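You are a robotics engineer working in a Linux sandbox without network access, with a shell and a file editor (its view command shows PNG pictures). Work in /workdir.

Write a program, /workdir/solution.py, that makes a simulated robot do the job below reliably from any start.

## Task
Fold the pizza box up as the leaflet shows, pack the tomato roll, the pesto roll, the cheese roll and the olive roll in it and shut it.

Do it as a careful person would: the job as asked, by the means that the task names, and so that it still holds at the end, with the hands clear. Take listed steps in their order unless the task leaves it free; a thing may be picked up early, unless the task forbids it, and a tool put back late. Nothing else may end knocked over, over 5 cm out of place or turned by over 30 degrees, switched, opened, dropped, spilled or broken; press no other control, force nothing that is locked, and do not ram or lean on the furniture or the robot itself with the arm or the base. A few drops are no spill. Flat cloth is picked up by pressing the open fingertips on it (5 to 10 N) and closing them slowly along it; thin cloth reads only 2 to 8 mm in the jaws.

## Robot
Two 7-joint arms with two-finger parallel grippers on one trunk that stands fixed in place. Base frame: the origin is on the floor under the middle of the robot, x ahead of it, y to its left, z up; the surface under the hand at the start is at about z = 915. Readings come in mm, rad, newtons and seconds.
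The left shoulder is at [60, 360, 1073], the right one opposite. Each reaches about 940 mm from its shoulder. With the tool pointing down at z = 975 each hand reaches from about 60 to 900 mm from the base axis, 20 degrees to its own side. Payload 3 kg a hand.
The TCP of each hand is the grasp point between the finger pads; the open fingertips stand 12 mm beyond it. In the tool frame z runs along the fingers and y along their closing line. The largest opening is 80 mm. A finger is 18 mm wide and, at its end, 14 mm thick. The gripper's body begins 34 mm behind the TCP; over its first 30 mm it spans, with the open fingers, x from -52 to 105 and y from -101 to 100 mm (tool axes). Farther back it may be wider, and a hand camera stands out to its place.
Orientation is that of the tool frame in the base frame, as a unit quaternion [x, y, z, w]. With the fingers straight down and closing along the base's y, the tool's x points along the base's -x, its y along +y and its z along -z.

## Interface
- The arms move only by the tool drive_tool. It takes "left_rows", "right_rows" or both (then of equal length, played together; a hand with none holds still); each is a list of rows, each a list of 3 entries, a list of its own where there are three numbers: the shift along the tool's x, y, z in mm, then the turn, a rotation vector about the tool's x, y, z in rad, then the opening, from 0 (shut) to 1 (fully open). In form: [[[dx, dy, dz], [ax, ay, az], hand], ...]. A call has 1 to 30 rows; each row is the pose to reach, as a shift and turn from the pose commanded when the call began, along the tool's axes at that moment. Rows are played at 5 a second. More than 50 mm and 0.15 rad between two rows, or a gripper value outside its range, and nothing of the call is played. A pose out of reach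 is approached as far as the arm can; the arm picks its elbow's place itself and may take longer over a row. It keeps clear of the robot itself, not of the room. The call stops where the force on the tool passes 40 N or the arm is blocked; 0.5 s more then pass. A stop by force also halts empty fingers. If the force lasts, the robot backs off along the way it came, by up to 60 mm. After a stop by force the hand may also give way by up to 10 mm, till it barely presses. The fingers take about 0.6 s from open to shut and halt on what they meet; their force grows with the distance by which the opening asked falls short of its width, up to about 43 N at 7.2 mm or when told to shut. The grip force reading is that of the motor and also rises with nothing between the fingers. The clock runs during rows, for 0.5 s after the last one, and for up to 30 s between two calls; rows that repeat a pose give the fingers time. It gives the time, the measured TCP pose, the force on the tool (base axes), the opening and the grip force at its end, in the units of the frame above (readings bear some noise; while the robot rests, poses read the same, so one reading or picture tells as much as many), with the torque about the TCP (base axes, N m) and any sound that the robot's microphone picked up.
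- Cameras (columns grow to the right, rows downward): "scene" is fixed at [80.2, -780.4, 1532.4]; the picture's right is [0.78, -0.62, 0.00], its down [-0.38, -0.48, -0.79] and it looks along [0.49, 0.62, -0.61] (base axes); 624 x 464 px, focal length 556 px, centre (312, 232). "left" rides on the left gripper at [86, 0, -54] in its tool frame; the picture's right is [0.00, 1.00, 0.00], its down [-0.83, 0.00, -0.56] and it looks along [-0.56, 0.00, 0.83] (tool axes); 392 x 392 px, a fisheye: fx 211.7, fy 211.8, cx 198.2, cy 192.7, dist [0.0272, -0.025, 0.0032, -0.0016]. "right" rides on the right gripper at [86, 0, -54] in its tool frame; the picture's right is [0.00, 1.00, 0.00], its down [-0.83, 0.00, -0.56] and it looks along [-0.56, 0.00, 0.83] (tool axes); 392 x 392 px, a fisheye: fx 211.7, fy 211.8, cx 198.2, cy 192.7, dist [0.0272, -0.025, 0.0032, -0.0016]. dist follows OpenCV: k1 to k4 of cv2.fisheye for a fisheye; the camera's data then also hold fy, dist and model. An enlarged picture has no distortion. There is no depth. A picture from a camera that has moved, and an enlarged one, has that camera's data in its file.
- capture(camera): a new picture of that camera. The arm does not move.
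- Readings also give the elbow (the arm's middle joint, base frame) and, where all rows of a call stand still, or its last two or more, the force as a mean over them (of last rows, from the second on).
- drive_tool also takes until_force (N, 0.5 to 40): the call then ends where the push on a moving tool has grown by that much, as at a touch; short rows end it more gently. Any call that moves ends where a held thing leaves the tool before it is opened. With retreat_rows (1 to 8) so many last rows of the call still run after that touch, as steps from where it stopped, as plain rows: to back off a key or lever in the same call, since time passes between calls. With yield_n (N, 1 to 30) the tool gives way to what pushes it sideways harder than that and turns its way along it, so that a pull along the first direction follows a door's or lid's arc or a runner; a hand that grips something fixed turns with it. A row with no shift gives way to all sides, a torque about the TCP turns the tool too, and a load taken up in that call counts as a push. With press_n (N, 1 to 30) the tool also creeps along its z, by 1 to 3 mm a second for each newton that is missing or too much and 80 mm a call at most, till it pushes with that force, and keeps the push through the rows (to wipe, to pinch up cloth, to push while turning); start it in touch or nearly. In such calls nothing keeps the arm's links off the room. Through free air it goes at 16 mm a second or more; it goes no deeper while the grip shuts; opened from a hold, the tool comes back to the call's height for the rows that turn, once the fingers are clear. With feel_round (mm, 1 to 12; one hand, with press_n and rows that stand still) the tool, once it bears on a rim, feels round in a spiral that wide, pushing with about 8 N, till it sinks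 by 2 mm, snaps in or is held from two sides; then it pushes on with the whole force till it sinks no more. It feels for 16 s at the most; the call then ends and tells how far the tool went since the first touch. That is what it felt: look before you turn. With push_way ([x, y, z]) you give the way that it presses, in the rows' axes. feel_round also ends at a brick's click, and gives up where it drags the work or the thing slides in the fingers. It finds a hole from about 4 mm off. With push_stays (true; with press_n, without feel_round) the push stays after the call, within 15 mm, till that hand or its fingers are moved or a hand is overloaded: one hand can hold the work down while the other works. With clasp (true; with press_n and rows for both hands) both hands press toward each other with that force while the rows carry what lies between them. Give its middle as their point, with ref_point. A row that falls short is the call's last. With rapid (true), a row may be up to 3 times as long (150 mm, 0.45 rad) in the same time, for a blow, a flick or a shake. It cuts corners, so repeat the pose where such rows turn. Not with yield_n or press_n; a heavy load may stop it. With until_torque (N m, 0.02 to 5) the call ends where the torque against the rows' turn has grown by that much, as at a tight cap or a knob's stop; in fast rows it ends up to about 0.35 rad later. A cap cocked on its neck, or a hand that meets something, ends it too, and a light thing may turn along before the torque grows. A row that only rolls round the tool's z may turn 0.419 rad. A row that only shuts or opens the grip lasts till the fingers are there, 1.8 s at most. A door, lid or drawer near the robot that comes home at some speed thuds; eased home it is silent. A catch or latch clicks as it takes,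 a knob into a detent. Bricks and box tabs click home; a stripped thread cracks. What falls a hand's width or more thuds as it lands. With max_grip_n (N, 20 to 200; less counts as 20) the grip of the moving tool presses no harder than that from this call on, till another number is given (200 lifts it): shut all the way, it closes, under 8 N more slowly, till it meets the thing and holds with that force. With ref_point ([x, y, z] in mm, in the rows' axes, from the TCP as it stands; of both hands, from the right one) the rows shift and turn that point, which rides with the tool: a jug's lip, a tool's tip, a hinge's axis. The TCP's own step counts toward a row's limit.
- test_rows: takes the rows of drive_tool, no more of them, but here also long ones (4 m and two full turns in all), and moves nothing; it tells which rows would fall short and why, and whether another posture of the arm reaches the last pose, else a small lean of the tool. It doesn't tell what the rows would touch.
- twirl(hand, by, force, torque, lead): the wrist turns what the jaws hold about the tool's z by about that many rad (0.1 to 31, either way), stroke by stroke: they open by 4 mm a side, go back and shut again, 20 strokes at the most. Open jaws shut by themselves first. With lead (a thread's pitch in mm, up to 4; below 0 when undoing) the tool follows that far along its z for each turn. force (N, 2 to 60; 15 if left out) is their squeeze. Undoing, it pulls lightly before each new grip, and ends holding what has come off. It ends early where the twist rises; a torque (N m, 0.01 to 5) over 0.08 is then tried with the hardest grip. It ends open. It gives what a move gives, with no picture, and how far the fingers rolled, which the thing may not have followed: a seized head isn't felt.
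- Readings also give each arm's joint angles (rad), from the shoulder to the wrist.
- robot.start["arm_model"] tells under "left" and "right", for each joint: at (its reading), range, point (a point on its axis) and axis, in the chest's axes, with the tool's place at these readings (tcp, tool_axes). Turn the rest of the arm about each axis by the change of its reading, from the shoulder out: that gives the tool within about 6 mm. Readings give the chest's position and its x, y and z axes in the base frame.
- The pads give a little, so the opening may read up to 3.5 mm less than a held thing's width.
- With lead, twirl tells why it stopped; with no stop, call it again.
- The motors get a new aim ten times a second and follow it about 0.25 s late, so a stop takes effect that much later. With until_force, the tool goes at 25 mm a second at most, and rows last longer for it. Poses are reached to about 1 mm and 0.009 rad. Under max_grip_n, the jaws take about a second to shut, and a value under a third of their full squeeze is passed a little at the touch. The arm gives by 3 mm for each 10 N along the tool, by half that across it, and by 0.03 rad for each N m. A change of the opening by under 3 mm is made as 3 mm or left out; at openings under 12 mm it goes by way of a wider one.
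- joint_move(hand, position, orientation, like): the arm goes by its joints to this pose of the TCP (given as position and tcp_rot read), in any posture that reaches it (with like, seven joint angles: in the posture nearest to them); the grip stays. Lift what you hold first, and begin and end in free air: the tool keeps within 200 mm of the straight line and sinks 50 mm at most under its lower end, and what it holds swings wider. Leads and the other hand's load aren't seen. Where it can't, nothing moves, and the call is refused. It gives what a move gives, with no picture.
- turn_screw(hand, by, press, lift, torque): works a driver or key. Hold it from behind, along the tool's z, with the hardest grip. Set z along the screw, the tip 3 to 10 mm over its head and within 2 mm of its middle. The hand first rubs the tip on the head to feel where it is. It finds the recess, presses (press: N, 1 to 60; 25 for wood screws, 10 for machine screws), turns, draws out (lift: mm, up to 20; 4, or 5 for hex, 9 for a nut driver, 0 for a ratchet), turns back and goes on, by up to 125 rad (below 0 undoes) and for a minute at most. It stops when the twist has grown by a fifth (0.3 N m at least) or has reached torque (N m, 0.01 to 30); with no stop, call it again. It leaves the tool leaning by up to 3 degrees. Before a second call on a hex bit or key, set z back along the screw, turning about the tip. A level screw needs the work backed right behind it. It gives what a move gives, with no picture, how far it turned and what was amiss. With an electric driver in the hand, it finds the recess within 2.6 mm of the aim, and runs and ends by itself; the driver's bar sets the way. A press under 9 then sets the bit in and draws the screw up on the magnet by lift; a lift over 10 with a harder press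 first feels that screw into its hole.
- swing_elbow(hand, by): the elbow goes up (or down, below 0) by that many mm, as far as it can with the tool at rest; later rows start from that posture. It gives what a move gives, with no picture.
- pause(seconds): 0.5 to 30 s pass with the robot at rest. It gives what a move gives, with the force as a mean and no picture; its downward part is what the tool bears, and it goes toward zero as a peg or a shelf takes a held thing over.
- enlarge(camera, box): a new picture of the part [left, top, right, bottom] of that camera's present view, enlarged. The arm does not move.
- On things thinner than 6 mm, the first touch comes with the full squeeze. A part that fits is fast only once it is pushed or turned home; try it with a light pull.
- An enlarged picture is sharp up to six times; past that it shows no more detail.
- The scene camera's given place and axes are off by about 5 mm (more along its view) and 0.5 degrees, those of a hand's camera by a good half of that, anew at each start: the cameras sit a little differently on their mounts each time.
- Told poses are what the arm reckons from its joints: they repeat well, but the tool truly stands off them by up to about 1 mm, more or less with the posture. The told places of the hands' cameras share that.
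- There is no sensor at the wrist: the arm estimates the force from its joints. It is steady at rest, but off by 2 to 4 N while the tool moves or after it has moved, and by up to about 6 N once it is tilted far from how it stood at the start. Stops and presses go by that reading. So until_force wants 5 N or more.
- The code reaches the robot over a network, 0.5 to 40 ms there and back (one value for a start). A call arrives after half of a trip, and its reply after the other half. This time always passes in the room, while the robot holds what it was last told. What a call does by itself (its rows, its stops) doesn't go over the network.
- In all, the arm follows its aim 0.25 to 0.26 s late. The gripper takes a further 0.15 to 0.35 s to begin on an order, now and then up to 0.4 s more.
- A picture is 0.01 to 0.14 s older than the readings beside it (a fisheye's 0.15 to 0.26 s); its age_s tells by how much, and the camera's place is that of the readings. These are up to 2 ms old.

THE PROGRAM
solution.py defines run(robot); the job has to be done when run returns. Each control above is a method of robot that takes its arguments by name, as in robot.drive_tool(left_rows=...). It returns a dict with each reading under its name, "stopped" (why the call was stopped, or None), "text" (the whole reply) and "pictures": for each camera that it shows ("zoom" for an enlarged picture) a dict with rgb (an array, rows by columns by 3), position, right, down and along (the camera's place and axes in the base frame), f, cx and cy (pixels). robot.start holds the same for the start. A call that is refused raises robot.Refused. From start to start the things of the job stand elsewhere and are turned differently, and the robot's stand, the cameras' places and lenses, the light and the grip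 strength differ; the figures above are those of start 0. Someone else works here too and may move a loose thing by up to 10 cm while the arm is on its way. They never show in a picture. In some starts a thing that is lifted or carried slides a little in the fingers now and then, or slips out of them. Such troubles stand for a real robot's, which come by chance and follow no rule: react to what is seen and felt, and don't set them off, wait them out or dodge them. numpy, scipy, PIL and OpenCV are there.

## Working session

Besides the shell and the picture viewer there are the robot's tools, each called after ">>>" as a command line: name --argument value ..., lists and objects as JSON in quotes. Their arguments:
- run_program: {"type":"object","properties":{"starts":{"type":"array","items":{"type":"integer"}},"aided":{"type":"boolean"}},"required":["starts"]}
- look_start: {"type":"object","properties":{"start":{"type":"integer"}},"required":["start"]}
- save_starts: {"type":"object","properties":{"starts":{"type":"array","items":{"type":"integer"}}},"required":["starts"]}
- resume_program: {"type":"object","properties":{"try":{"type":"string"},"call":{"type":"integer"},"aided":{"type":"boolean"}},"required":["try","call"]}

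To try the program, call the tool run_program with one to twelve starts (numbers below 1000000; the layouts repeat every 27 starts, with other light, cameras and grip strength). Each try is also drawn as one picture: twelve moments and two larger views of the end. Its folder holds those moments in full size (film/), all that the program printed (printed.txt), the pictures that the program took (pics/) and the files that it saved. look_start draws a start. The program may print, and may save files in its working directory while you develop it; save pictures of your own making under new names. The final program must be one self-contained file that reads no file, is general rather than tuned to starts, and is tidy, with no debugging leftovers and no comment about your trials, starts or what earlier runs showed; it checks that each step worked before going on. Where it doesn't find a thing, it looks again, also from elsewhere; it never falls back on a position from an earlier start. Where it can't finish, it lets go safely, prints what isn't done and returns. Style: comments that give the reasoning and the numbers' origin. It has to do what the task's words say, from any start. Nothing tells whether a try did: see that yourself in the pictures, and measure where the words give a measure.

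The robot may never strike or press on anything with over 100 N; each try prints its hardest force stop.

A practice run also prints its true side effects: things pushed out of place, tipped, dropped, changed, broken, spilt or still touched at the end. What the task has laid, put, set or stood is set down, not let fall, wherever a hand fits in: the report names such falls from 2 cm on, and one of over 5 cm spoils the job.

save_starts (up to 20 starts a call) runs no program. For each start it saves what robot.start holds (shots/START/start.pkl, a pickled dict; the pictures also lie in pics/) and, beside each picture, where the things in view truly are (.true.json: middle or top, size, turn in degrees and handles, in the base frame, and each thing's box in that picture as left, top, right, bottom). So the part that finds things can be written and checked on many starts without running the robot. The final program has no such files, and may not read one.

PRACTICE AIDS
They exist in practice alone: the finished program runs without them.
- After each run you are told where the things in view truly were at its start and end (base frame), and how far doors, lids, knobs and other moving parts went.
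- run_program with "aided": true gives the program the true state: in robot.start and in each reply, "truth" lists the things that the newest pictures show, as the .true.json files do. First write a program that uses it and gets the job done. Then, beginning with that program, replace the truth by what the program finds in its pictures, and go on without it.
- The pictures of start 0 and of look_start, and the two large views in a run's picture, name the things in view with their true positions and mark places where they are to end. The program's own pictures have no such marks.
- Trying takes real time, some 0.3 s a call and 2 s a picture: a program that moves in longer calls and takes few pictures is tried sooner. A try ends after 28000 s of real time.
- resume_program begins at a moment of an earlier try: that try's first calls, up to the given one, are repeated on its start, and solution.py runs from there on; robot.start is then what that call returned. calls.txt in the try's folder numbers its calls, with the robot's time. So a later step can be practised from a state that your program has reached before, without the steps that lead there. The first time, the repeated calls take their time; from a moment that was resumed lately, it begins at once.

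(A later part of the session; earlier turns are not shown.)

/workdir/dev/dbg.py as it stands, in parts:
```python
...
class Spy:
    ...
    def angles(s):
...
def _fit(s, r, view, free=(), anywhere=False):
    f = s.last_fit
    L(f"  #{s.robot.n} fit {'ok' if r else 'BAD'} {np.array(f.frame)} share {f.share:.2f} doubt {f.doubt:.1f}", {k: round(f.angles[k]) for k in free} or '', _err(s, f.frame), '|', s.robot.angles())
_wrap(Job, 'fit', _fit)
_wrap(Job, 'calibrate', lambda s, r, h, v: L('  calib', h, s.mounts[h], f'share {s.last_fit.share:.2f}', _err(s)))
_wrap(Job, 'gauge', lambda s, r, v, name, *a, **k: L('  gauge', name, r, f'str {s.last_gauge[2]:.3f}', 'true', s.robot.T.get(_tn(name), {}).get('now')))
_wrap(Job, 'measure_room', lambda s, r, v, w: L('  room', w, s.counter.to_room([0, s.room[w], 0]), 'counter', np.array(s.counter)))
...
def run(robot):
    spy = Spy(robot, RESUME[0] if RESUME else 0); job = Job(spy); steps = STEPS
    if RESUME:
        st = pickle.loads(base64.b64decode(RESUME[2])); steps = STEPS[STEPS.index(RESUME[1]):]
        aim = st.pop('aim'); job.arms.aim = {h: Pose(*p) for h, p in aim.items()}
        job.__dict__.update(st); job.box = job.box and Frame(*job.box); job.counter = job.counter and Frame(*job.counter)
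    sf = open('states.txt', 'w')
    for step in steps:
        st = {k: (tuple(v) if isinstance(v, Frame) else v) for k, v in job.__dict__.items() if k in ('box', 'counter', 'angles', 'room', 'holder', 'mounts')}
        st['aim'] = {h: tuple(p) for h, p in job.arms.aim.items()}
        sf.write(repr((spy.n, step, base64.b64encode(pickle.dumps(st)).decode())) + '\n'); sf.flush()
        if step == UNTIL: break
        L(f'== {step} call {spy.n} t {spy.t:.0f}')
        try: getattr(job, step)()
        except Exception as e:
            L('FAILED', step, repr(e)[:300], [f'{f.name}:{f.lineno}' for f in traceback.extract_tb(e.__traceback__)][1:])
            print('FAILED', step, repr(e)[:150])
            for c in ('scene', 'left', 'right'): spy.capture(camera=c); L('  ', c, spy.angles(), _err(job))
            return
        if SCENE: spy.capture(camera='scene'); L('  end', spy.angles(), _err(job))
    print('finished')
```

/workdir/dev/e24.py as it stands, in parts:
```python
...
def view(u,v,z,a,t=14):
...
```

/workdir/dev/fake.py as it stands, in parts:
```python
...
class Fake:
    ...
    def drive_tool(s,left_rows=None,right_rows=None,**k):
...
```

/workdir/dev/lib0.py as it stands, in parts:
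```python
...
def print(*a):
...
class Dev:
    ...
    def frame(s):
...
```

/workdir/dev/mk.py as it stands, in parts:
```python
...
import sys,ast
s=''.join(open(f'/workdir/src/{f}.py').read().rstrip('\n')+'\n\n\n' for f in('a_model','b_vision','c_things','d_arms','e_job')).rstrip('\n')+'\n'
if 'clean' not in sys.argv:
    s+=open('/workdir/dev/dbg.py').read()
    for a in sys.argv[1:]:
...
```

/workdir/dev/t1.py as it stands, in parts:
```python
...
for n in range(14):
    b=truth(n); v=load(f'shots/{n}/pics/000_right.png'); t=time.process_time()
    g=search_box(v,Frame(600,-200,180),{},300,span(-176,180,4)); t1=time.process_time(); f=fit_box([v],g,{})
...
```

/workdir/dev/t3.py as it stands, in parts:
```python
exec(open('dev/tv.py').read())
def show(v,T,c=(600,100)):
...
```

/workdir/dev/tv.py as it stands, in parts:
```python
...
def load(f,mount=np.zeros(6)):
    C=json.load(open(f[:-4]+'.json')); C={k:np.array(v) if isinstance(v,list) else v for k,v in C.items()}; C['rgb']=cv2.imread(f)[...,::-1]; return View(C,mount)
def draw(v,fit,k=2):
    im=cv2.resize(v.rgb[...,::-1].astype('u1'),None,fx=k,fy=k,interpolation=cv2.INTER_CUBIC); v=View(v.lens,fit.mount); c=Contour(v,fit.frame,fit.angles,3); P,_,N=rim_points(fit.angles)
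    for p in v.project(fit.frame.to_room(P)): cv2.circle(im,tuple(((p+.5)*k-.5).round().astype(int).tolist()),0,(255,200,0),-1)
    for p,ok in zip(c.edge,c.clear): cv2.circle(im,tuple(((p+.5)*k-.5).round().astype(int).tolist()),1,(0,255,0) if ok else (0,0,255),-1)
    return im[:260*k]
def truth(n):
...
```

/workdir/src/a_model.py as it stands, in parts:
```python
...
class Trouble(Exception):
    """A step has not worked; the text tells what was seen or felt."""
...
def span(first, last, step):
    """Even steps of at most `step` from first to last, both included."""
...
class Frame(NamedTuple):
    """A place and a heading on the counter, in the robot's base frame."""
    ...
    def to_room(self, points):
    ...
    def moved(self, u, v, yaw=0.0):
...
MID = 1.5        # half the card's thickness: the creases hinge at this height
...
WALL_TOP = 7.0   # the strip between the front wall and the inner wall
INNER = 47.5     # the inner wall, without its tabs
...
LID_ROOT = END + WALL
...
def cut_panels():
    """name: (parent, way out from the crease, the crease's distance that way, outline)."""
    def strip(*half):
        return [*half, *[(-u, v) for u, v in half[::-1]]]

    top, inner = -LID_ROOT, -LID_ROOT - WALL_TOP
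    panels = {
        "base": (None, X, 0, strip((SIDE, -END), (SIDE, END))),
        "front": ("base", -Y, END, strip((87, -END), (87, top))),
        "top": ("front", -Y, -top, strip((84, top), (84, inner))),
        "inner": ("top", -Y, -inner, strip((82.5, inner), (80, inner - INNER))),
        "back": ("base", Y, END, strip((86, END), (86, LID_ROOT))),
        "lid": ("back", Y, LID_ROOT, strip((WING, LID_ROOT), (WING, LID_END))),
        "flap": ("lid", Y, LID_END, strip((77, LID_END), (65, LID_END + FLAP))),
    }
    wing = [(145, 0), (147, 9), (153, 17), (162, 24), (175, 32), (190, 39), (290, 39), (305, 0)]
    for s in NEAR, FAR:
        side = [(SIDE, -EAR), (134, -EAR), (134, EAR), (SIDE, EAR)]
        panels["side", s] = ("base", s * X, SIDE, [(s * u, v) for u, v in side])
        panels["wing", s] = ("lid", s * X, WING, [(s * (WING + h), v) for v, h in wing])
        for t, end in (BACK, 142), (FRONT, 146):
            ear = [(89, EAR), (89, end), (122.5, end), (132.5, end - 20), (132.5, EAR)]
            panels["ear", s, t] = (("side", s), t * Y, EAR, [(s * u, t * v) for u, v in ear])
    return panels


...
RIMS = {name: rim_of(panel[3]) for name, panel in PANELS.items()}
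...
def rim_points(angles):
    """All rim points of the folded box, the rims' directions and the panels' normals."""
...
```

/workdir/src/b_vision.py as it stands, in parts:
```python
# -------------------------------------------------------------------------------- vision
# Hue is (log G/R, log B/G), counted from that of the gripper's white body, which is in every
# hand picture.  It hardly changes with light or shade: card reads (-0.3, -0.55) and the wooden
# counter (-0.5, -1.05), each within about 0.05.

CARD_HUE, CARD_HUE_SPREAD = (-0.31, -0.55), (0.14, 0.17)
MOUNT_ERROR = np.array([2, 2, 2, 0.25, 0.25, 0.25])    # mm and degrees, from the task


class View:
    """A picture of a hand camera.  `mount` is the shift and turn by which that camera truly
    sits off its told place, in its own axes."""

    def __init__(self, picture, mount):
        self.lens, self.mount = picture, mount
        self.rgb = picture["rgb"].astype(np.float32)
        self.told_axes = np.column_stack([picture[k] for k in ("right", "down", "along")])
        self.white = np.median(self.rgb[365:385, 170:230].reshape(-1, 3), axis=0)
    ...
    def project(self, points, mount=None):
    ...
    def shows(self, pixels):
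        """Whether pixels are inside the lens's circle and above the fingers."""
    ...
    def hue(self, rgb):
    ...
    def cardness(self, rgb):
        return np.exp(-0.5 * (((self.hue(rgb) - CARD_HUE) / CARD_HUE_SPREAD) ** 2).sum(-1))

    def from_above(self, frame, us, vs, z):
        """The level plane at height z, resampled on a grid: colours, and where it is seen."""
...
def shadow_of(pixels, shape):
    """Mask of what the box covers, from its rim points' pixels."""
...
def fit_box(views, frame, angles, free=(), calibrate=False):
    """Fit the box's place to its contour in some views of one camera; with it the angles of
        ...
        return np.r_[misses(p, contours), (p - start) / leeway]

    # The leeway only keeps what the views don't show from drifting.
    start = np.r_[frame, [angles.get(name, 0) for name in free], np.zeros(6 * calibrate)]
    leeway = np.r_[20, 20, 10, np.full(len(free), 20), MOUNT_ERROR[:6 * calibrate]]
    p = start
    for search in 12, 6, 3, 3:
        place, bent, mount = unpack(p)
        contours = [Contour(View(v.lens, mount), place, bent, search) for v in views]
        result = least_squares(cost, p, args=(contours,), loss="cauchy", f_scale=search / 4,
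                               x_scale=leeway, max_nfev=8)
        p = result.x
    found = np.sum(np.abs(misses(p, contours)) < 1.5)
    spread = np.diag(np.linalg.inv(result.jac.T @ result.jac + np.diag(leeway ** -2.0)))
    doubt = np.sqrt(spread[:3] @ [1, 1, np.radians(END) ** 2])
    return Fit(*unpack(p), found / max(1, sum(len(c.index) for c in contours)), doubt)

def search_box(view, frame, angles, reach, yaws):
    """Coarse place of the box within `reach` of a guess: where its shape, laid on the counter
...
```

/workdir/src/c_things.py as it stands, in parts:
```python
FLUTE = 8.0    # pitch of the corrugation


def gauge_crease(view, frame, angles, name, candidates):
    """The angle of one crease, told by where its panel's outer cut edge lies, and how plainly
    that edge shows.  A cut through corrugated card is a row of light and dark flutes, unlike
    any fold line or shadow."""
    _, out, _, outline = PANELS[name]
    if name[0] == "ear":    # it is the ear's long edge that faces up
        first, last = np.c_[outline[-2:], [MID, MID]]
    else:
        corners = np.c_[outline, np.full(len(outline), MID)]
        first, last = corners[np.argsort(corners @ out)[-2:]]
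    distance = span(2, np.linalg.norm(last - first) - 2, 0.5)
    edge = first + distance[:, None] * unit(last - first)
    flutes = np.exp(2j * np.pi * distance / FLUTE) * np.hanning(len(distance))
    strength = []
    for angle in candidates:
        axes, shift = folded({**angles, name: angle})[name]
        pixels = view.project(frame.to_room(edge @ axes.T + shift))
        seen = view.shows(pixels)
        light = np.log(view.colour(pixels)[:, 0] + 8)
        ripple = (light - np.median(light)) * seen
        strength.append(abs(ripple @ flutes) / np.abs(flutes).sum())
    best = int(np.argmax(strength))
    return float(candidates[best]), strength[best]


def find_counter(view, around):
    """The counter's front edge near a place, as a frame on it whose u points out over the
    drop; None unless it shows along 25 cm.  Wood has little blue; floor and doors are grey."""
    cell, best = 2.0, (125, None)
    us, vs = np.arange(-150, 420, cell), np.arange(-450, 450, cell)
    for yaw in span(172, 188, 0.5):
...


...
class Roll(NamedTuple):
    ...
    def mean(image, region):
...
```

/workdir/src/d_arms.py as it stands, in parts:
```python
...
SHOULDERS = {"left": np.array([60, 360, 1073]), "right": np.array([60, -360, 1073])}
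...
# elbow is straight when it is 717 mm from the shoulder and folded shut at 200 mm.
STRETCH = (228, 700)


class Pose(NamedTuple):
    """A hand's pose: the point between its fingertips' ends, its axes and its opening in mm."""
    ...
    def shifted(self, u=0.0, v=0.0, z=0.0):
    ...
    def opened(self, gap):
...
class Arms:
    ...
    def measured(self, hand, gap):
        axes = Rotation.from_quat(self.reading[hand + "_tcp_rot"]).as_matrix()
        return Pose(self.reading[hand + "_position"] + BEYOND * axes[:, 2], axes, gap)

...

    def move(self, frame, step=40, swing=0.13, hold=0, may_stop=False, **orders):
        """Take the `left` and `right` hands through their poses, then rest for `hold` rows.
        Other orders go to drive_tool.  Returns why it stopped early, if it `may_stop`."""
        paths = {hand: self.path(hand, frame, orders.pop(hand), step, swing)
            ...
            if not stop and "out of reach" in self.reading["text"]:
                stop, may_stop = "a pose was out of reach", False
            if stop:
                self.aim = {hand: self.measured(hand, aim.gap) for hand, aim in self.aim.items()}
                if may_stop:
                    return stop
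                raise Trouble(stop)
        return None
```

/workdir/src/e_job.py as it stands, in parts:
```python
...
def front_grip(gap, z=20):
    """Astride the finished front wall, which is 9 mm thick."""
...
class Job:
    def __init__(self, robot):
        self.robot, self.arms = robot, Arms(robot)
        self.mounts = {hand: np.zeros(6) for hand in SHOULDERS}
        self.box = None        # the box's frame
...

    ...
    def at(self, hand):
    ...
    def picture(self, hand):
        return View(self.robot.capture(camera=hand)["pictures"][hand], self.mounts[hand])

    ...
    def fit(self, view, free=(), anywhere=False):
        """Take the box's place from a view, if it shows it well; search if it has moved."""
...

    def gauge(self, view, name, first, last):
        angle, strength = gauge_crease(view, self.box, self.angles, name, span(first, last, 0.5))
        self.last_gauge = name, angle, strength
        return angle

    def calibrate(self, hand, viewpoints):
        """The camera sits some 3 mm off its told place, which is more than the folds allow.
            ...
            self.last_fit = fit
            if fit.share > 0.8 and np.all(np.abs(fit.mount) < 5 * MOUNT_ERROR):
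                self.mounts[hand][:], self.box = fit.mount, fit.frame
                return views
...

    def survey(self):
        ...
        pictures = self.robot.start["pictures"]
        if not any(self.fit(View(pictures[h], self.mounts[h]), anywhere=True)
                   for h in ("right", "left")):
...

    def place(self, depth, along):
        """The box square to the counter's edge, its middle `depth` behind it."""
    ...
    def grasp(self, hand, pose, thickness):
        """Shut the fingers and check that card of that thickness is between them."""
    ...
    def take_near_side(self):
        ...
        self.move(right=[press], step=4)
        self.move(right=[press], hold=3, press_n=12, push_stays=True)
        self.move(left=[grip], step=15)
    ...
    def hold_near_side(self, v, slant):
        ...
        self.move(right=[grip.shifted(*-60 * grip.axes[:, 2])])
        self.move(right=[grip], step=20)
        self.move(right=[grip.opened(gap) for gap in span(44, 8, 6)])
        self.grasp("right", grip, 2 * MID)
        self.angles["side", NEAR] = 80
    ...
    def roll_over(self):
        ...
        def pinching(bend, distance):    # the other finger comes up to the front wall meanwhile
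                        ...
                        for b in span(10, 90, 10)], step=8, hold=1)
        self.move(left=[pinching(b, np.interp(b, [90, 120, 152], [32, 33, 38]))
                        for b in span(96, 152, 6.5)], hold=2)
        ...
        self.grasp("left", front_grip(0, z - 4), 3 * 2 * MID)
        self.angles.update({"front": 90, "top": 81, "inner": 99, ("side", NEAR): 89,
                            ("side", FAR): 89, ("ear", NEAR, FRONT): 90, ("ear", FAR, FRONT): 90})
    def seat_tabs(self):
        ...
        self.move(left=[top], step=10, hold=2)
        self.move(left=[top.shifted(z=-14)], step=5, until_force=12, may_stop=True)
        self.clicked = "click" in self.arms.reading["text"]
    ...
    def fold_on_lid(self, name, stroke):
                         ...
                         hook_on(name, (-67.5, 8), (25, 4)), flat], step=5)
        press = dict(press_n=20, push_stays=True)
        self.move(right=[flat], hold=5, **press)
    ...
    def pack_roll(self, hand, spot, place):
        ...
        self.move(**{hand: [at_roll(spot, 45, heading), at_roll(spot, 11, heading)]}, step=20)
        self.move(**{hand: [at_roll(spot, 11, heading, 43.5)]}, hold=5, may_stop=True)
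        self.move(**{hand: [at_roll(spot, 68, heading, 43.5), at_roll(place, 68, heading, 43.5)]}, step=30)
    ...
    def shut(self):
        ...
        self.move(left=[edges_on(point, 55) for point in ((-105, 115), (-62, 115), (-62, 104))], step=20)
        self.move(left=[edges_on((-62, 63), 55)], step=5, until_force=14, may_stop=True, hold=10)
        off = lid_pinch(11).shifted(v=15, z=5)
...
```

View /workdir/pics/s.png

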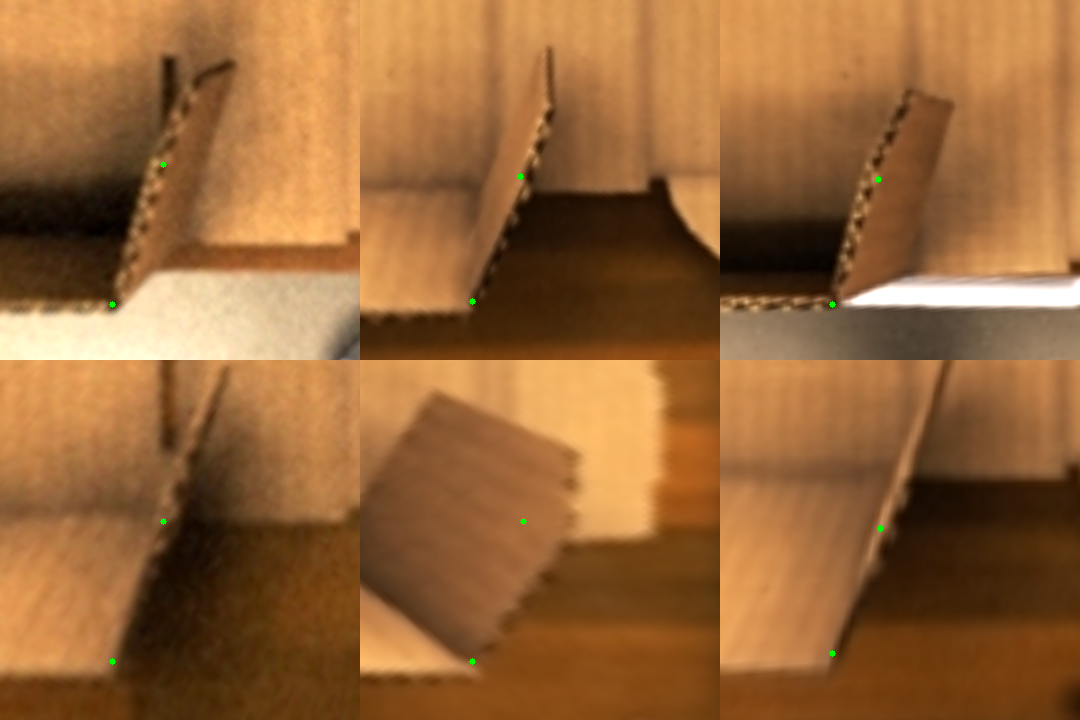

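```bash
cd /workdir && cat > dev/ed.py <<'E'
class Ed:
    def __init__(s,f): s.f='/workdir/src/'+f+'.py'; s.s=open(s.f).read()
    def __enter__(s): return s
    def __call__(s,a,b):
        assert s.s.count(a)==1,(a,s.s.count(a)); s.s=s.s.replace(a,b)
    def cut(s,a,b,new):
        i=s.s.index(a); j=s.s.index(b,i); s.s=s.s[:i]+new+s.s[j:]
    def __exit__(s,t,*a):
        if t is None: open(s.f,'w').write(s.s)
E
python3 - <<'E'
exec(open('/workdir/dev/ed.py').read())
with Ed('a_model') as e:
    e('''        "inner": ("top", -Y, -inner, strip((82.5, inner), (80, inner - INNER))),''','''        "inner": ("top", -Y, -inner, strip((82.5, inner), (80, foot), (64, foot), (60, foot - 3),
                                           (32, foot - 3), (28, foot))),''')
    e('''    top, inner = -LID_ROOT, -LID_ROOT - WALL_TOP
''','''    top, inner, foot = -LID_ROOT - np.cumsum([0, WALL_TOP, INNER])
''')
with Ed('b_vision') as e:
    e.cut('class View:','    def place(','''class Camera(NamedTuple):
    white: np.ndarray    # the colour that it gives the gripper's body in the start's free light
    mount: np.ndarray    # shift and turn by which it sits off its told place, in its own axes

    @classmethod
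    def of(cls, picture):
        return cls(np.median(picture["rgb"][365:385, 170:230].reshape(-1, 3), axis=0), np.zeros(6))


class View:
    """A picture of a hand camera."""

    def __init__(self, picture, camera):
        self.lens, (self.white, self.mount) = picture, camera
        self.rgb = picture["rgb"].astype(np.float32)
        self.told_axes = np.column_stack([picture[k] for k in ("right", "down", "along")])

''')
    e("View(v.lens, mount)","View(v.lens, (v.white, mount))")
    e.s=e.s.rstrip('\n')+'''


def gauge_crease(view, frame, angles, name, candidates):
    """The angle of one crease at which the box's shape covers the most card and the least else.
    Of angles that do about equally well, as when the panel stands in front of other card, it is
    the one nearest to that expected."""
    pixels = np.stack(np.meshgrid(*map(np.arange, view.rgb.shape[1::-1])), -1)
    evidence = (view.cardness(cv2.blur(view.rgb, (3, 3))) - 0.4) * view.shows(pixels)
    outlines = [view.project(frame.to_room(rim_points({**angles, name: a})[0])) for a in candidates]
    scores = np.array([(evidence * shadow_of(o, evidence.shape)).sum() for o in outlines])
    return min(candidates[scores > scores.max() - 25], key=lambda a: abs(a - angles[name]))
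'''
with Ed('c_things') as e:
    e.cut('FLUTE = 8.0','def find_counter','')
with Ed('d_arms') as e:
    e('hold=0, may_stop=False, **orders','hold=0, may_stop=None, **orders')
    e('''Other orders go to drive_tool.  Returns why it stopped early, if it `may_stop`."""''','''Other orders go to drive_tool.  Returns whether it stopped for the reason `may_stop`;
        any other stop is trouble."""''')
    e('''stop, may_stop = "a pose was out of reach", False''','''stop = "a pose was out of reach"''')
    e('''                if may_stop:
                    return stop
                raise Trouble(stop)
        return None''','''                if may_stop and may_stop in stop:
                    return True
                raise Trouble(stop)
        return False''')
    e('''STRETCH = (228, 700)
''','''STRETCH = (228, 700)
# The robot's words for two stops: at a touch, and where jaws that held something close further.
TOUCHED, GAVE_WAY = "as much as was asked", "held thing left the tool"
''')
with Ed('e_job') as e:
    e('self.mounts = {hand: np.zeros(6) for hand in SHOULDERS}','self.cameras = {hand: Camera.of(robot.start["pictures"][hand]) for hand in SHOULDERS}')
    e('["pictures"][hand], self.mounts[hand])','["pictures"][hand], self.cameras[hand])')
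    e('View(pictures[h], self.mounts[h])','View(pictures[h], self.cameras[h])')
    e('self.mounts[hand][:], self.box','self.cameras[hand].mount[:], self.box')
    e.cut('    def gauge(self','    def calibrate','''    def gauge(self, view, name, first, last):
        return gauge_crease(view, self.box, self.angles, name, span(first, last, 3))

''')
    e('press_n=12, push_stays=True','press_n=20, push_stays=True')
    e('''        self.move(right=[grip], step=20)
        self.move(right=[grip.opened(gap) for gap in span(44, 8, 6)])
''','''        self.move(right=[grip.shifted(z=-5)], step=20)    # the pad rises with the side
        self.move(right=[grip.opened(gap).shifted(z=(8 - gap) / 7) for gap in span(44, 8, 6)])
''')
    e.cut('        self.move(left=[pinching(b, np.interp','        self.angles.update({"front": 90','''        way = [pinching(b, np.interp(b, [90, 120, 152], [32, 33, 38])) for b in span(96, 152, 8)]
        # The tabs drag over the base before they snap through, so the hand eases up meanwhile.
        z = way[-1].tip[2]
        way += [front_grip(gap, z + 0.6 * i).shifted(v=max(0, gap - 10) / 2)
                for i, gap in enumerate((22, 18, 14, 10, 0), 1)]
        for pose in way:
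            self.move(left=[pose], hold=1, may_stop=GAVE_WAY)
        self.grasp("left", front_grip(0, z - 1), 3 * 2 * MID)
''')
    e('step=5, until_force=12, may_stop=True','step=5, until_force=12, may_stop=TOUCHED')
    e('hold=5, may_stop=True','hold=5, may_stop=GAVE_WAY')
    e('until_force=14, may_stop=True','until_force=14, may_stop=TOUCHED')
s=open('/workdir/dev/dbg.py').read()
s=s.replace("s.mounts[h]","s.cameras[h].mount").replace(" f'str {s.last_gauge[2]:.3f}',","")
s=s.replace("if k in ('box', 'counter', 'angles', 'room', 'holder', 'mounts')}","if k in ('box', 'counter', 'angles', 'room', 'holder')}\n        st['cameras'] = {h: tuple(c) for h, c in job.cameras.items()}")
s=s.replace("job.__dict__.update(st);","job.__dict__.update(st); job.cameras = {h: Camera(*c) for h, c in job.cameras.items()};")
s=s.replace("""    f = s.last_fit
""","""    f = s.last_fit
    pickle.dump(dict(lens=dict(view.lens), white=view.white, mount=view.mount.copy(), frame=tuple(f.frame), angles=dict(f.angles), free=free, T=s.robot.T), open(f'v{s.robot.n}.pkl', 'wb'))
""")
open('/workdir/dev/dbg.py','w').write(s)
s=open('/workdir/dev/tv.py').read()
s=s.replace("return View(C,mount)","return View(C,(Camera.of(C).white,mount))").replace("View(v.lens,fit.mount)","View(v.lens,(v.white,fit.mount))")
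s+='''def pk(run,n):
    d=pickle.load(open(f'runs/{run}/v{n}.pkl','rb')); return View(d['lens'],(d['white'],d['mount'])),Frame(*d['frame']),d['angles'],d
'''
open('/workdir/dev/tv.py','w').write(s)
E
cat > /tmp/a.py <<'E'
exec(open('dev/tv.py').read())
mL=np.array([-2.9,-2.4,2.6,-.4,0,0]); mR=np.array([-1.2,-3,-1.5,-.2,-.2,.2]); D='runs/046_start0/pics/'
W={h:load(D+f'000_{h}.png').white for h in('left','right')}
A={('side',-1):75,('side',1):78,('ear',-1,-1):70,('ear',-1,1):69,('ear',1,1):70,('ear',1,-1):70,('wing',-1):10}
for f,m,fr,a,ears in(('054_left',mL,(514,-219,181),{},[]),('134_left',mL,(529,-218,180),A,[(1,-1)]),('141_left',mL,(530,-218,180),A,[(1,-1),(-1,-1)]),('094_right',mR,(516,-218,181),{**A,('side',1):11,('ear',1,1):0,('ear',1,-1):0},[(-1,1),(-1,-1)]),('107_right',mR,(516,-218,181),{**A,('side',1):11,('ear',1,1):0,('ear',1,-1):0},[(-1,1),(-1,-1)]),('115_right',mR,(518,-218,181),{**A,('ear',1,-1):0},[(1,1)]),('122_right',mR,(518,-218,181),{**A,('ear',1,-1):0},[(1,1),(-1,1)])):
    v=load(D+f+'.png',m); v.white=W[f[4:]]; ft=fit_box([v],Frame(*fr),a); t0=time.time(); print(f,np.array(ft.frame),round(ft.share,2),[(e,gauge_crease(v,ft.frame,ft.angles,('ear',*e),span(0,100,3)).round()) for e in ears],round(time.time()-t0,1))
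E
python3 /tmp/a.py; python3 dev/mk.py
```

```text
054_left [ 513.69 -221.35  180.72] 0.86 [] 0.0
134_left [ 531.74 -220.96  179.37] 0.72 [((1, -1), np.float64(71.0))] 0.0
141_left [ 530.22 -220.64  179.64] 0.82 [((1, -1), np.float64(71.0)), ((-1, -1), np.float64(71.0))] 0.1
094_right [ 516.62 -218.4   181.  ] 0.64 [((-1, 1), np.float64(9.0)), ((-1, -1), np.float64(71.0))] 0.1
107_right [ 515.06 -218.92  181.32] 0.87 [((-1, 1), np.float64(68.0)), ((-1, -1), np.float64(71.0))] 0.1
115_right [ 518.77 -218.01  180.55] 0.81 [((1, 1), np.float64(71.0))] 0.0
122_right [ 519.35 -218.19  180.4 ] 0.85 [((1, 1), np.float64(71.0)), ((-1, 1), np.float64(68.0))] 0.1
```

```bash
cd /workdir && cat > /tmp/a.py <<'E'
exec(open('dev/tv.py').read())
mL=np.array([-2.9,-2.4,2.6,-.4,0,0]); mR=np.array([-1.2,-3,-1.5,-.2,-.2,.2]); D='runs/046_start0/pics/'
W={h:load(D+f'000_{h}.png').white for h in('left','right')}; print(W)
ims=[]
for f,m,fr in(('002_right',mR,(628,-220,174)),('054_left',mL,(514,-219,181)),('052_left',mL,(514,-219,181))):
    v=load(D+f+'.png',m); us=np.arange(-100,100,.25); vs=np.arange(-215,-80,.25)
    im,_=v.from_above(Frame(*fr),us,vs,3.); im=np.clip(im*1.3,0,255)[...,::-1].astype('u1').copy()
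    for n in('inner','front','top'):
        for p in RIMS[n][0]: cv2.circle(im,(int((p[1]+215)*4),int((p[0]+100)*4)),1,(255,255,0),-1)
    ims.append(im)
cv2.imwrite('pics/s.png',np.hstack(ims))
A={('side',-1):75,('side',1):78,('ear',-1,-1):70,('ear',-1,1):69,('ear',1,1):70,('ear',1,-1):70,('wing',-1):10}
v=load(D+'134_left.png',mL); v.white=W['left']
for p in((130,70),(150,58),(100,100),(60,135)): c=v.rgb[p[1]-1:p[1]+2,p[0]-1:p[0]+2].mean((0,1)); print(c,v.hue(c),v.cardness(c))
E
python3 /tmp/a.py
```

```text
{'left': array([204., 195., 184.]), 'right': array([198., 186., 175.])}
[47.78 30.   11.44] [-0.4  -0.81] 0.25646401435892524
[48.   29.22 12.89] [-0.43 -0.68] 0.5215886106341785
[38.   23.67  9.56] [-0.4  -0.74] 0.4358542608487601
[44.33 26.89 10.56] [-0.43 -0.78] 0.2905484991587437
```

View /workdir/pics/s.png

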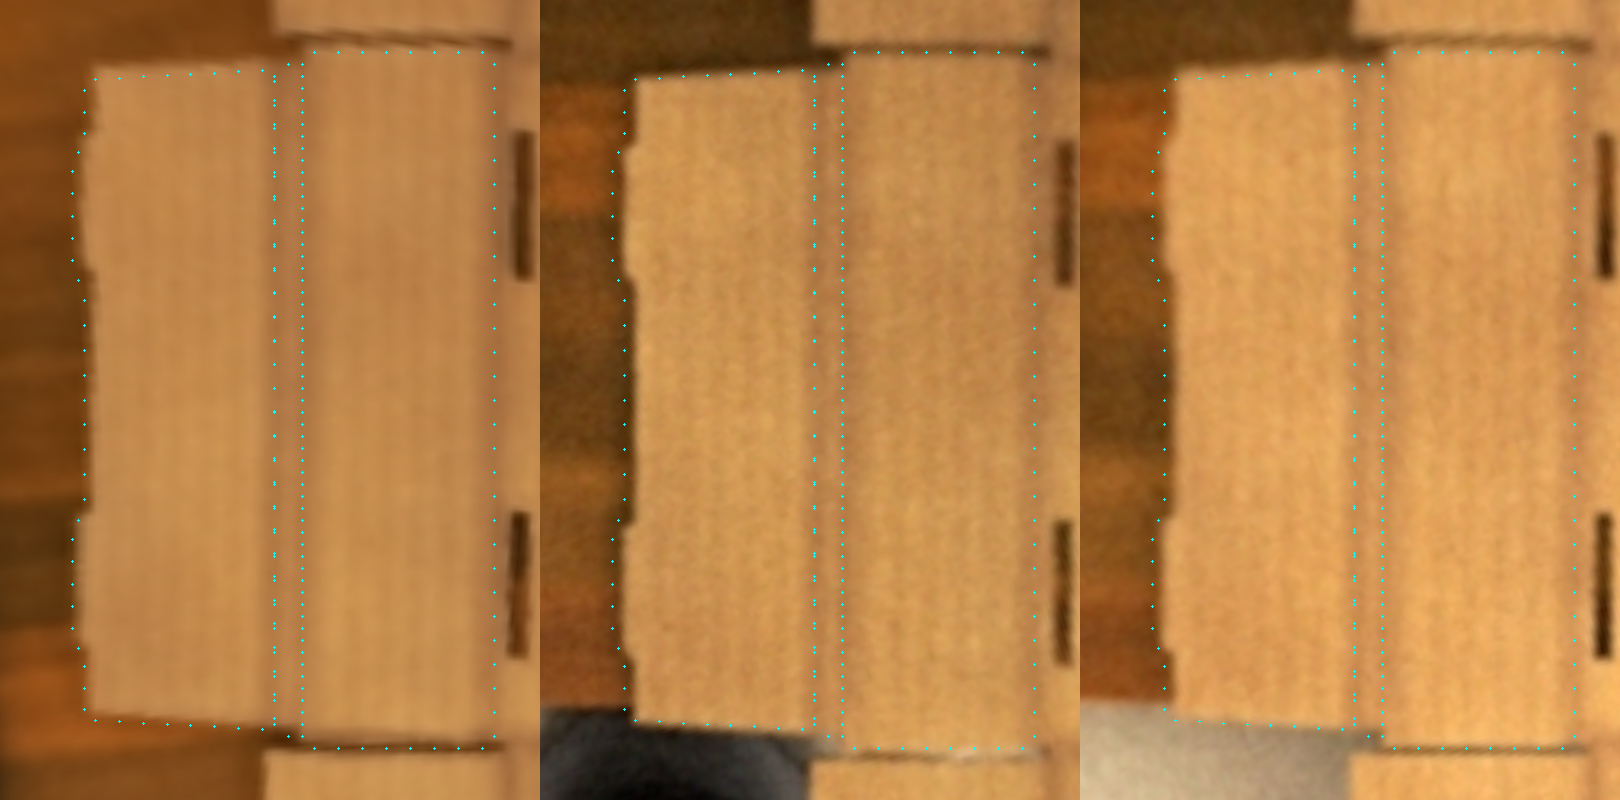

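```bash
cd /workdir && python3 - <<'E'
exec(open('/workdir/dev/ed.py').read())
with Ed('a_model') as e:
    e('''strip((82.5, inner), (80, foot), (64, foot), (60, foot - 3),
                                           (32, foot - 3), (28, foot))),''','''strip((82.5, inner), (80, foot + 2.5), (64, foot + 2.5),
                                           (61, foot), (32, foot), (29, foot + 2.5))),''')
    e("the inner wall, without its tabs","the inner wall, with its tabs")
with Ed('b_vision') as e:
    e('''    evidence = (view.cardness(cv2.blur(view.rgb, (3, 3))) - 0.4) * view.shows(pixels)''','''    card = view.cardness(cv2.blur(view.rgb, (3, 3)))    # card in deep shade scores only 0.3
    evidence = np.minimum(card / 0.15 - 1, 1) * view.shows(pixels)''')
    e("scores.max() - 25","scores.max() - 40")
E
cat > /tmp/a.py <<'E'
exec(open('dev/tv.py').read())
mL=np.array([-2.9,-2.4,2.6,-.4,0,0]); mR=np.array([-1.2,-3,-1.5,-.2,-.2,.2]); D='runs/046_start0/pics/'
W={h:load(D+f'000_{h}.png').white for h in('left','right')}
A={('side',-1):75,('side',1):78,('ear',-1,-1):70,('ear',-1,1):69,('ear',1,1):70,('ear',1,-1):70,('wing',-1):10}
for f,m,fr,a,ears in(('054_left',mL,(514,-219,181),{},[]),('134_left',mL,(529,-218,180),A,[(1,-1)]),('141_left',mL,(530,-218,180),A,[(1,-1),(-1,-1)]),('094_right',mR,(516,-218,181),{**A,('side',1):11,('ear',1,1):0,('ear',1,-1):0},[(-1,1),(-1,-1)]),('107_right',mR,(516,-218,181),{**A,('side',1):11,('ear',1,1):0,('ear',1,-1):0},[(-1,1),(-1,-1)]),('115_right',mR,(518,-218,181),{**A,('ear',1,-1):0},[(1,1)]),('122_right',mR,(518,-218,181),{**A,('ear',1,-1):0},[(1,1),(-1,1)])):
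    v=load(D+f+'.png',m); v.white=W[f[4:]]; ft=fit_box([v],Frame(*fr),a); t0=time.time(); print(f,np.array(ft.frame),round(ft.share,2),[(e,float(gauge_crease(v,ft.frame,ft.angles,('ear',*e),span(0,100,3)).round())) for e in ears],round(time.time()-t0,1))
E
python3 /tmp/a.py; python3 dev/mk.py; python3 dev/sheet.py 46 3 392 94 115 122
```

```text
054_left [ 513.64 -218.78  180.81] 0.99 [] 0.0
134_left [ 531.65 -218.45  179.31] 0.69 [((1, -1), 0.0)] 0.0
141_left [ 530.65 -218.46  179.59] 0.8 [((1, -1), 12.0), ((-1, -1), 71.0)] 0.1
094_right [ 516.52 -217.53  180.95] 0.62 [((-1, 1), 6.0), ((-1, -1), 71.0)] 0.1
107_right [ 515.08 -217.68  181.24] 0.91 [((-1, 1), 68.0), ((-1, -1), 71.0)] 0.1
115_right [ 518.77 -218.01  180.55] 0.81 [((1, 1), 0.0)] 0.0
122_right [ 519.35 -218.19  180.4 ] 0.85 [((1, 1), 71.0), ((-1, 1), 68.0)] 0.1
(1176, 392) 3
```

View /workdir/pics/s.png

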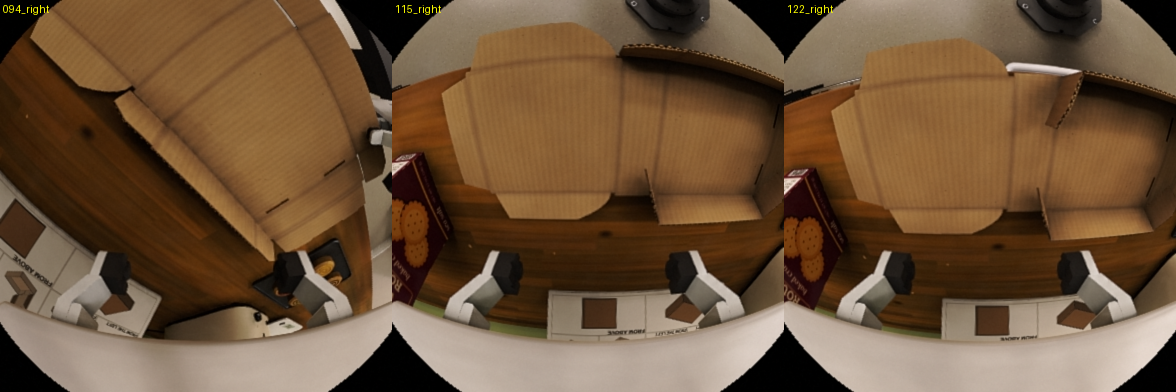

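```bash
cd /workdir && cat > /tmp/a.py <<'E'
exec(open('dev/tv.py').read())
mL=np.array([-2.9,-2.4,2.6,-.4,0,0]); mR=np.array([-1.2,-3,-1.5,-.2,-.2,.2]); D='runs/046_start0/pics/'
W={h:load(D+f'000_{h}.png').white for h in('left','right')}
A={('side',-1):75,('side',1):78,('ear',-1,-1):70,('ear',-1,1):69,('ear',1,1):70,('ear',1,-1):70,('wing',-1):10}
S=[]
for f,m,fr,a in(('134_left',mL,(529,-218,180),{**A,('ear',1,-1):0}),('141_left',mL,(530,-218,180),A),('122_right',mR,(518,-218,181),{**A,('ear',1,-1):0}),('115_right',mR,(518,-218,181),{**A,('ear',1,-1):0,('ear',1,1):0})):
    v=load(D+f+'.png',m); v.white=W[f[4:]]; ft=fit_box([v],Frame(*fr),a); S.append((v,ft,435,0))
XE={0:435,1:585,2:585,3:385,4:435,5:535,6:285,7:535,8:585,9:535,10:485,11:385,12:535,13:585}
for n in range(14):
    v=load(f'shots/{n}/pics/000_right.png'); t=truth(n); S.append((v,fit_box([v],Frame(*t['centre'][:2],t['yaw']),{}),XE[n],1))
im=np.zeros((2,500,700,3),'u1')
for v,ft,xe,k in S:
    mk=shadow_of(v.project(ft.frame.to_room(rim_points(ft.angles)[0])),(392,392)); px=np.stack(np.meshgrid(np.arange(392),np.arange(392)),-1); sh=v.shows(px)
    wood=np.zeros((392,392),'u1'); g=np.stack(np.meshgrid(np.arange(xe+5,xe+260,.7),np.arange(ft.frame.y-350,ft.frame.y+190,.7),[915.]),-1).reshape(-1,3); p=v.project(g).round().astype(int).clip(0,391); wood[p[:,1],p[:,0]]=1
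    rgb=cv2.blur(v.rgb,(3,3)); H=v.hue(rgb); B=rgb[...,0]/v.white[0]
    for msk,c in((wood.astype(bool)&~cv2.dilate(mk,np.ones((9,9))).astype(bool),2),(cv2.erode(mk,np.ones((9,9))).astype(bool),1)):
        q=msk&sh; x=(B[q]*600).clip(0,699).astype(int); y=(-H[q][:,1]*280).clip(0,499).astype(int); np.add.at(im[k,...,c],(y,x),0); acc=np.zeros((500,700)); np.add.at(acc,(y,x),1); im[k,...,c]=np.clip(im[k,...,c]+acc*(60 if k==0 else 25),0,255)
o=np.hstack(im).copy()
for y in(.25,.5,.75,1,1.25): cv2.line(o,(0,int(y*280)),(1400,int(y*280)),(120,60,0)); cv2.putText(o,str(-y),(660,int(y*280)),0,.4,(255,255,255))
for x in(.25,.5,.75,1):
    for k in(0,700): cv2.line(o,(k+int(x*600),0),(k+int(x*600),500),(120,60,0))
cv2.imwrite('pics/s.png',o)
E
python3 /tmp/a.py
```

```text
(no output)
```

View /workdir/pics/s.png

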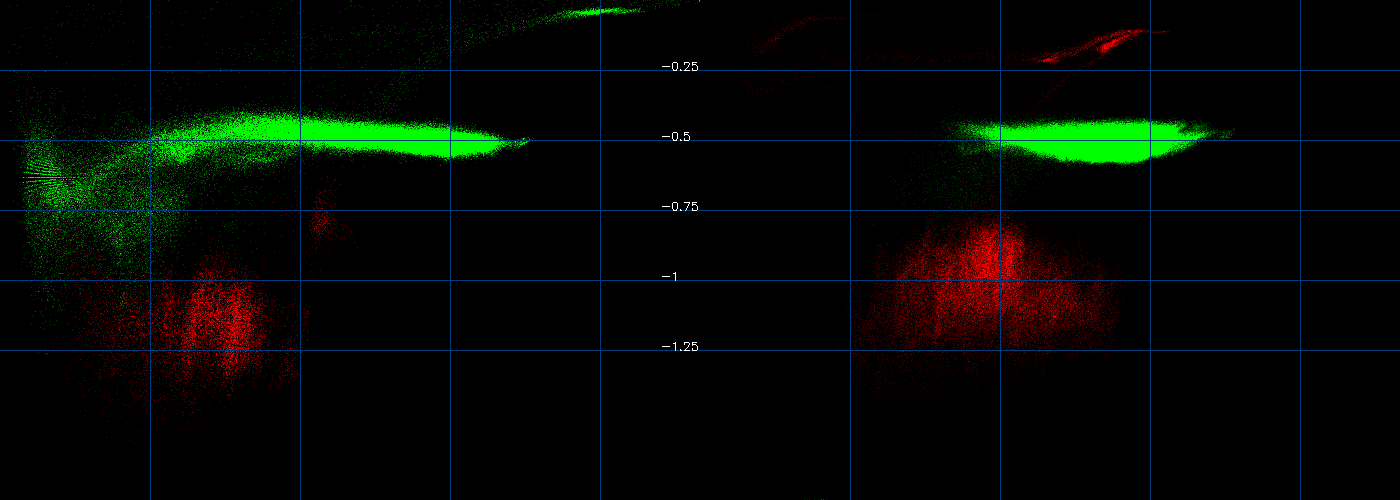

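```bash
cd /workdir && python3 - <<'E'
exec(open('/workdir/dev/ed.py').read())
with Ed('b_vision') as e:
    e.cut('# Hue is (log','MOUNT_ERROR','''# Hue is (log G/R, log B/G), counted from that of the gripper's white body, which is in every
# hand picture.  It hardly changes with the light: card reads (-0.3, -0.52) and the wooden counter
# (-0.5, -1.05).  Only in deep shade, where card is lit by other card, its hue is deeper.

CARD_HUE, SHADE_HUE, HUE_SPREAD = (-0.30, -0.52), (-0.10, -0.18), (0.14, 0.16)
''')
    e('''        return np.exp(-0.5 * (((self.hue(rgb) - CARD_HUE) / CARD_HUE_SPREAD) ** 2).sum(-1))''','''        shade = np.interp(rgb[..., :1] / self.white[0], [0.2, 0.35], [1, 0])
        off = (self.hue(rgb) - CARD_HUE - shade * SHADE_HUE) / HUE_SPREAD
        return np.exp(-0.5 * (off ** 2).sum(-1))''')
    e('''    card = view.cardness(cv2.blur(view.rgb, (3, 3)))    # card in deep shade scores only 0.3
    evidence = np.minimum(card / 0.15 - 1, 1) * view.shows(pixels)''','''    evidence = np.minimum(view.cardness(cv2.blur(view.rgb, (3, 3))) / 0.35 - 1, 1) * view.shows(pixels)''')
E
cat > /tmp/a.py <<'E'
exec(open('dev/tv.py').read())
mL=np.array([-2.9,-2.4,2.6,-.4,0,0]); mR=np.array([-1.2,-3,-1.5,-.2,-.2,.2]); D='runs/046_start0/pics/'
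W={h:load(D+f'000_{h}.png').white for h in('left','right')}
A={('side',-1):75,('side',1):78,('ear',-1,-1):70,('ear',-1,1):69,('ear',1,1):70,('ear',1,-1):70,('wing',-1):10}
for f,m,fr,a,ears in(('054_left',mL,(514,-219,181),{},[]),('134_left',mL,(529,-218,180),A,[(1,-1)]),('141_left',mL,(530,-218,180),A,[(1,-1),(-1,-1)]),('094_right',mR,(516,-218,181),{**A,('side',1):11,('ear',1,1):0,('ear',1,-1):0},[(-1,1),(-1,-1)]),('107_right',mR,(516,-218,181),{**A,('side',1):11,('ear',1,1):0,('ear',1,-1):0},[(-1,1),(-1,-1)]),('115_right',mR,(518,-218,181),{**A,('ear',1,-1):0},[(1,1)]),('122_right',mR,(518,-218,181),{**A,('ear',1,-1):0},[(1,1),(-1,1)])):
    v=load(D+f+'.png',m); v.white=W[f[4:]]; ft=fit_box([v],Frame(*fr),a); t0=time.time(); print(f,np.array(ft.frame),round(ft.share,2),[(e,float(gauge_crease(v,ft.frame,ft.angles,('ear',*e),span(0,100,3)).round())) for e in ears],round(time.time()-t0,1))
for n in range(14):
    v=load(f'shots/{n}/pics/000_right.png'); t=truth(n); g=Frame(*v.lens['position'][:2],180).moved(-166,0)
    ft=fit_box([v],search_box(v,g,{},320,span(-176,180,4)),{}); print(n,(np.array(ft.frame)-[*t['centre'][:2],t['yaw']%360]).round(1),round(ft.share,2),end='; ')
E
python3 /tmp/a.py; python3 dev/mk.py
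```

```text
054_left [ 513.61 -218.69  180.83] 0.99 [] 0.0
134_left [ 531.53 -218.42  179.35] 0.65 [((1, -1), 0.0)] 0.0
141_left [ 530.52 -218.44  179.57] 0.83 [((1, -1), 71.0), ((-1, -1), 71.0)] 0.1
094_right [ 516.65 -217.43  180.92] 0.61 [((-1, 1), 6.0), ((-1, -1), 71.0)] 0.1
107_right [ 515.11 -217.81  181.25] 0.9 [((-1, 1), 68.0), ((-1, -1), 71.0)] 0.1
115_right [ 518.51 -218.18  180.59] 0.81 [((1, 1), 3.0)] 0.0
122_right [ 519.31 -218.28  180.41] 0.83 [((1, 1), 71.0), ((-1, 1), 68.0)] 0.1
0 [ 2.   1.9 -0.4] 0.99; 1 [-1.1  0.4  0.1] 0.84; 2 [-2.7 -2.2 -0.2] 0.97; 3 [ 1.1 -0.2  0.2] 0.98; 4 [-0.  -1.7 -0.3] 0.96; 5 [-4.8 -4.1 -0.1] 0.94; 6 [ 3.6 -1.6 -0.2] 0.99; 7 [ 0.9 -2.6  0.3] 0.98; 8 [-6.   5.6  0.1] 0.71; 9 [-2.8 -2.3  0.2] 0.96; 10 [-0.  -1.7  0.6] 0.66; 11 [-5.3 -0.8 -0.5] 0.6; 12 [-0.5 -1.1  0.5] 0.95; 13 [-5.2 -3.9  0.1] 0.98; 
```

```bash
cd /workdir && cat > /tmp/a.py <<'E'
exec(open('dev/tv.py').read())
ims=[]
for n in range(14):
  for h in('right','left'):
    v=load(f'shots/{n}/pics/000_{h}.png'); t=truth(n); ft=fit_box([v],Frame(*t['centre'][:2],t['yaw']),{})
    mk=shadow_of(v.project(ft.frame.to_room(rim_points(ft.angles)[0])),(392,392)); px=np.stack(np.meshgrid(np.arange(392),np.arange(392)),-1); q=cv2.erode(mk,np.ones((7,7))).astype(bool)&v.shows(px)
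    print(n,h[0],v.white.astype(int),np.median(v.hue(v.rgb[q]),0) if q.sum()>50 else '',round(ft.share,2),end=' | ' if h=='right' else '\n')
    if h=='right' and n in(1,8,10,11): ims.append(draw(v,ft))
cv2.imwrite('pics/s.png',np.vstack([np.hstack(ims[:2]),np.hstack(ims[2:])]))
E
python3 /tmp/a.py
```

```text
0 r [198 186 175] [-0.3  -0.51] 0.99 | 0 l [204 195 184] [-0.3  -0.51] 1.0
1 r [255 241 223] [-0.29 -0.5 ] 0.84 | 1 l [224 216 210] [-0.29 -0.5 ] 0.9
2 r [200 193 185] [-0.3  -0.51] 0.96 | 2 l [230 209 191] [-0.3  -0.48] 0.94
3 r [206 190 178] [-0.33 -0.49] 0.98 | 3 l [220 204 191] [-0.32 -0.48] 0.97
4 r [185 186 178] [-0.3  -0.49] 0.96 | 4 l [250 250 246] [-0.22 -0.49] 0.98
5 r [252 233 216] [-0.25 -0.53] 0.94 | 5 l [199 190 177] [-0.25 -0.53] 0.98
6 r [209 205 185] [-0.26 -0.54] 0.99 | 6 l [220 208 196] [-0.27 -0.54] 0.61
7 r [217 213 208] [-0.23 -0.51] 0.98 | 7 l [217 206 194] [-0.24 -0.51] 0.95
8 r [199 190 176] [-0.31 -0.48] 0.71 | 8 l [200 190 177] [-0.32 -0.49] 0.97
9 r [220 207 187] [-0.26 -0.48] 0.96 | 9 l [223 207 182] [-0.32 -0.5 ] 0.94
10 r [226 207 186] [-0.3  -0.51] 0.67 | 10 l [239 215 189] [-0.32 -0.49] 0.97
11 r [198 191 183] [-0.28 -0.54] 0.61 | 11 l [244 241 233] [-0.26 -0.51] 1.0
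12 r [198 194 196] [-0.26 -0.46] 0.95 | 12 l [210 205 210] [-0.29 -0.45] 0.89
13 r [211 199 176] [-0.3  -0.53] 0.98 | 13 l [178 172 151] [-0.33 -0.5 ] 0.94
```

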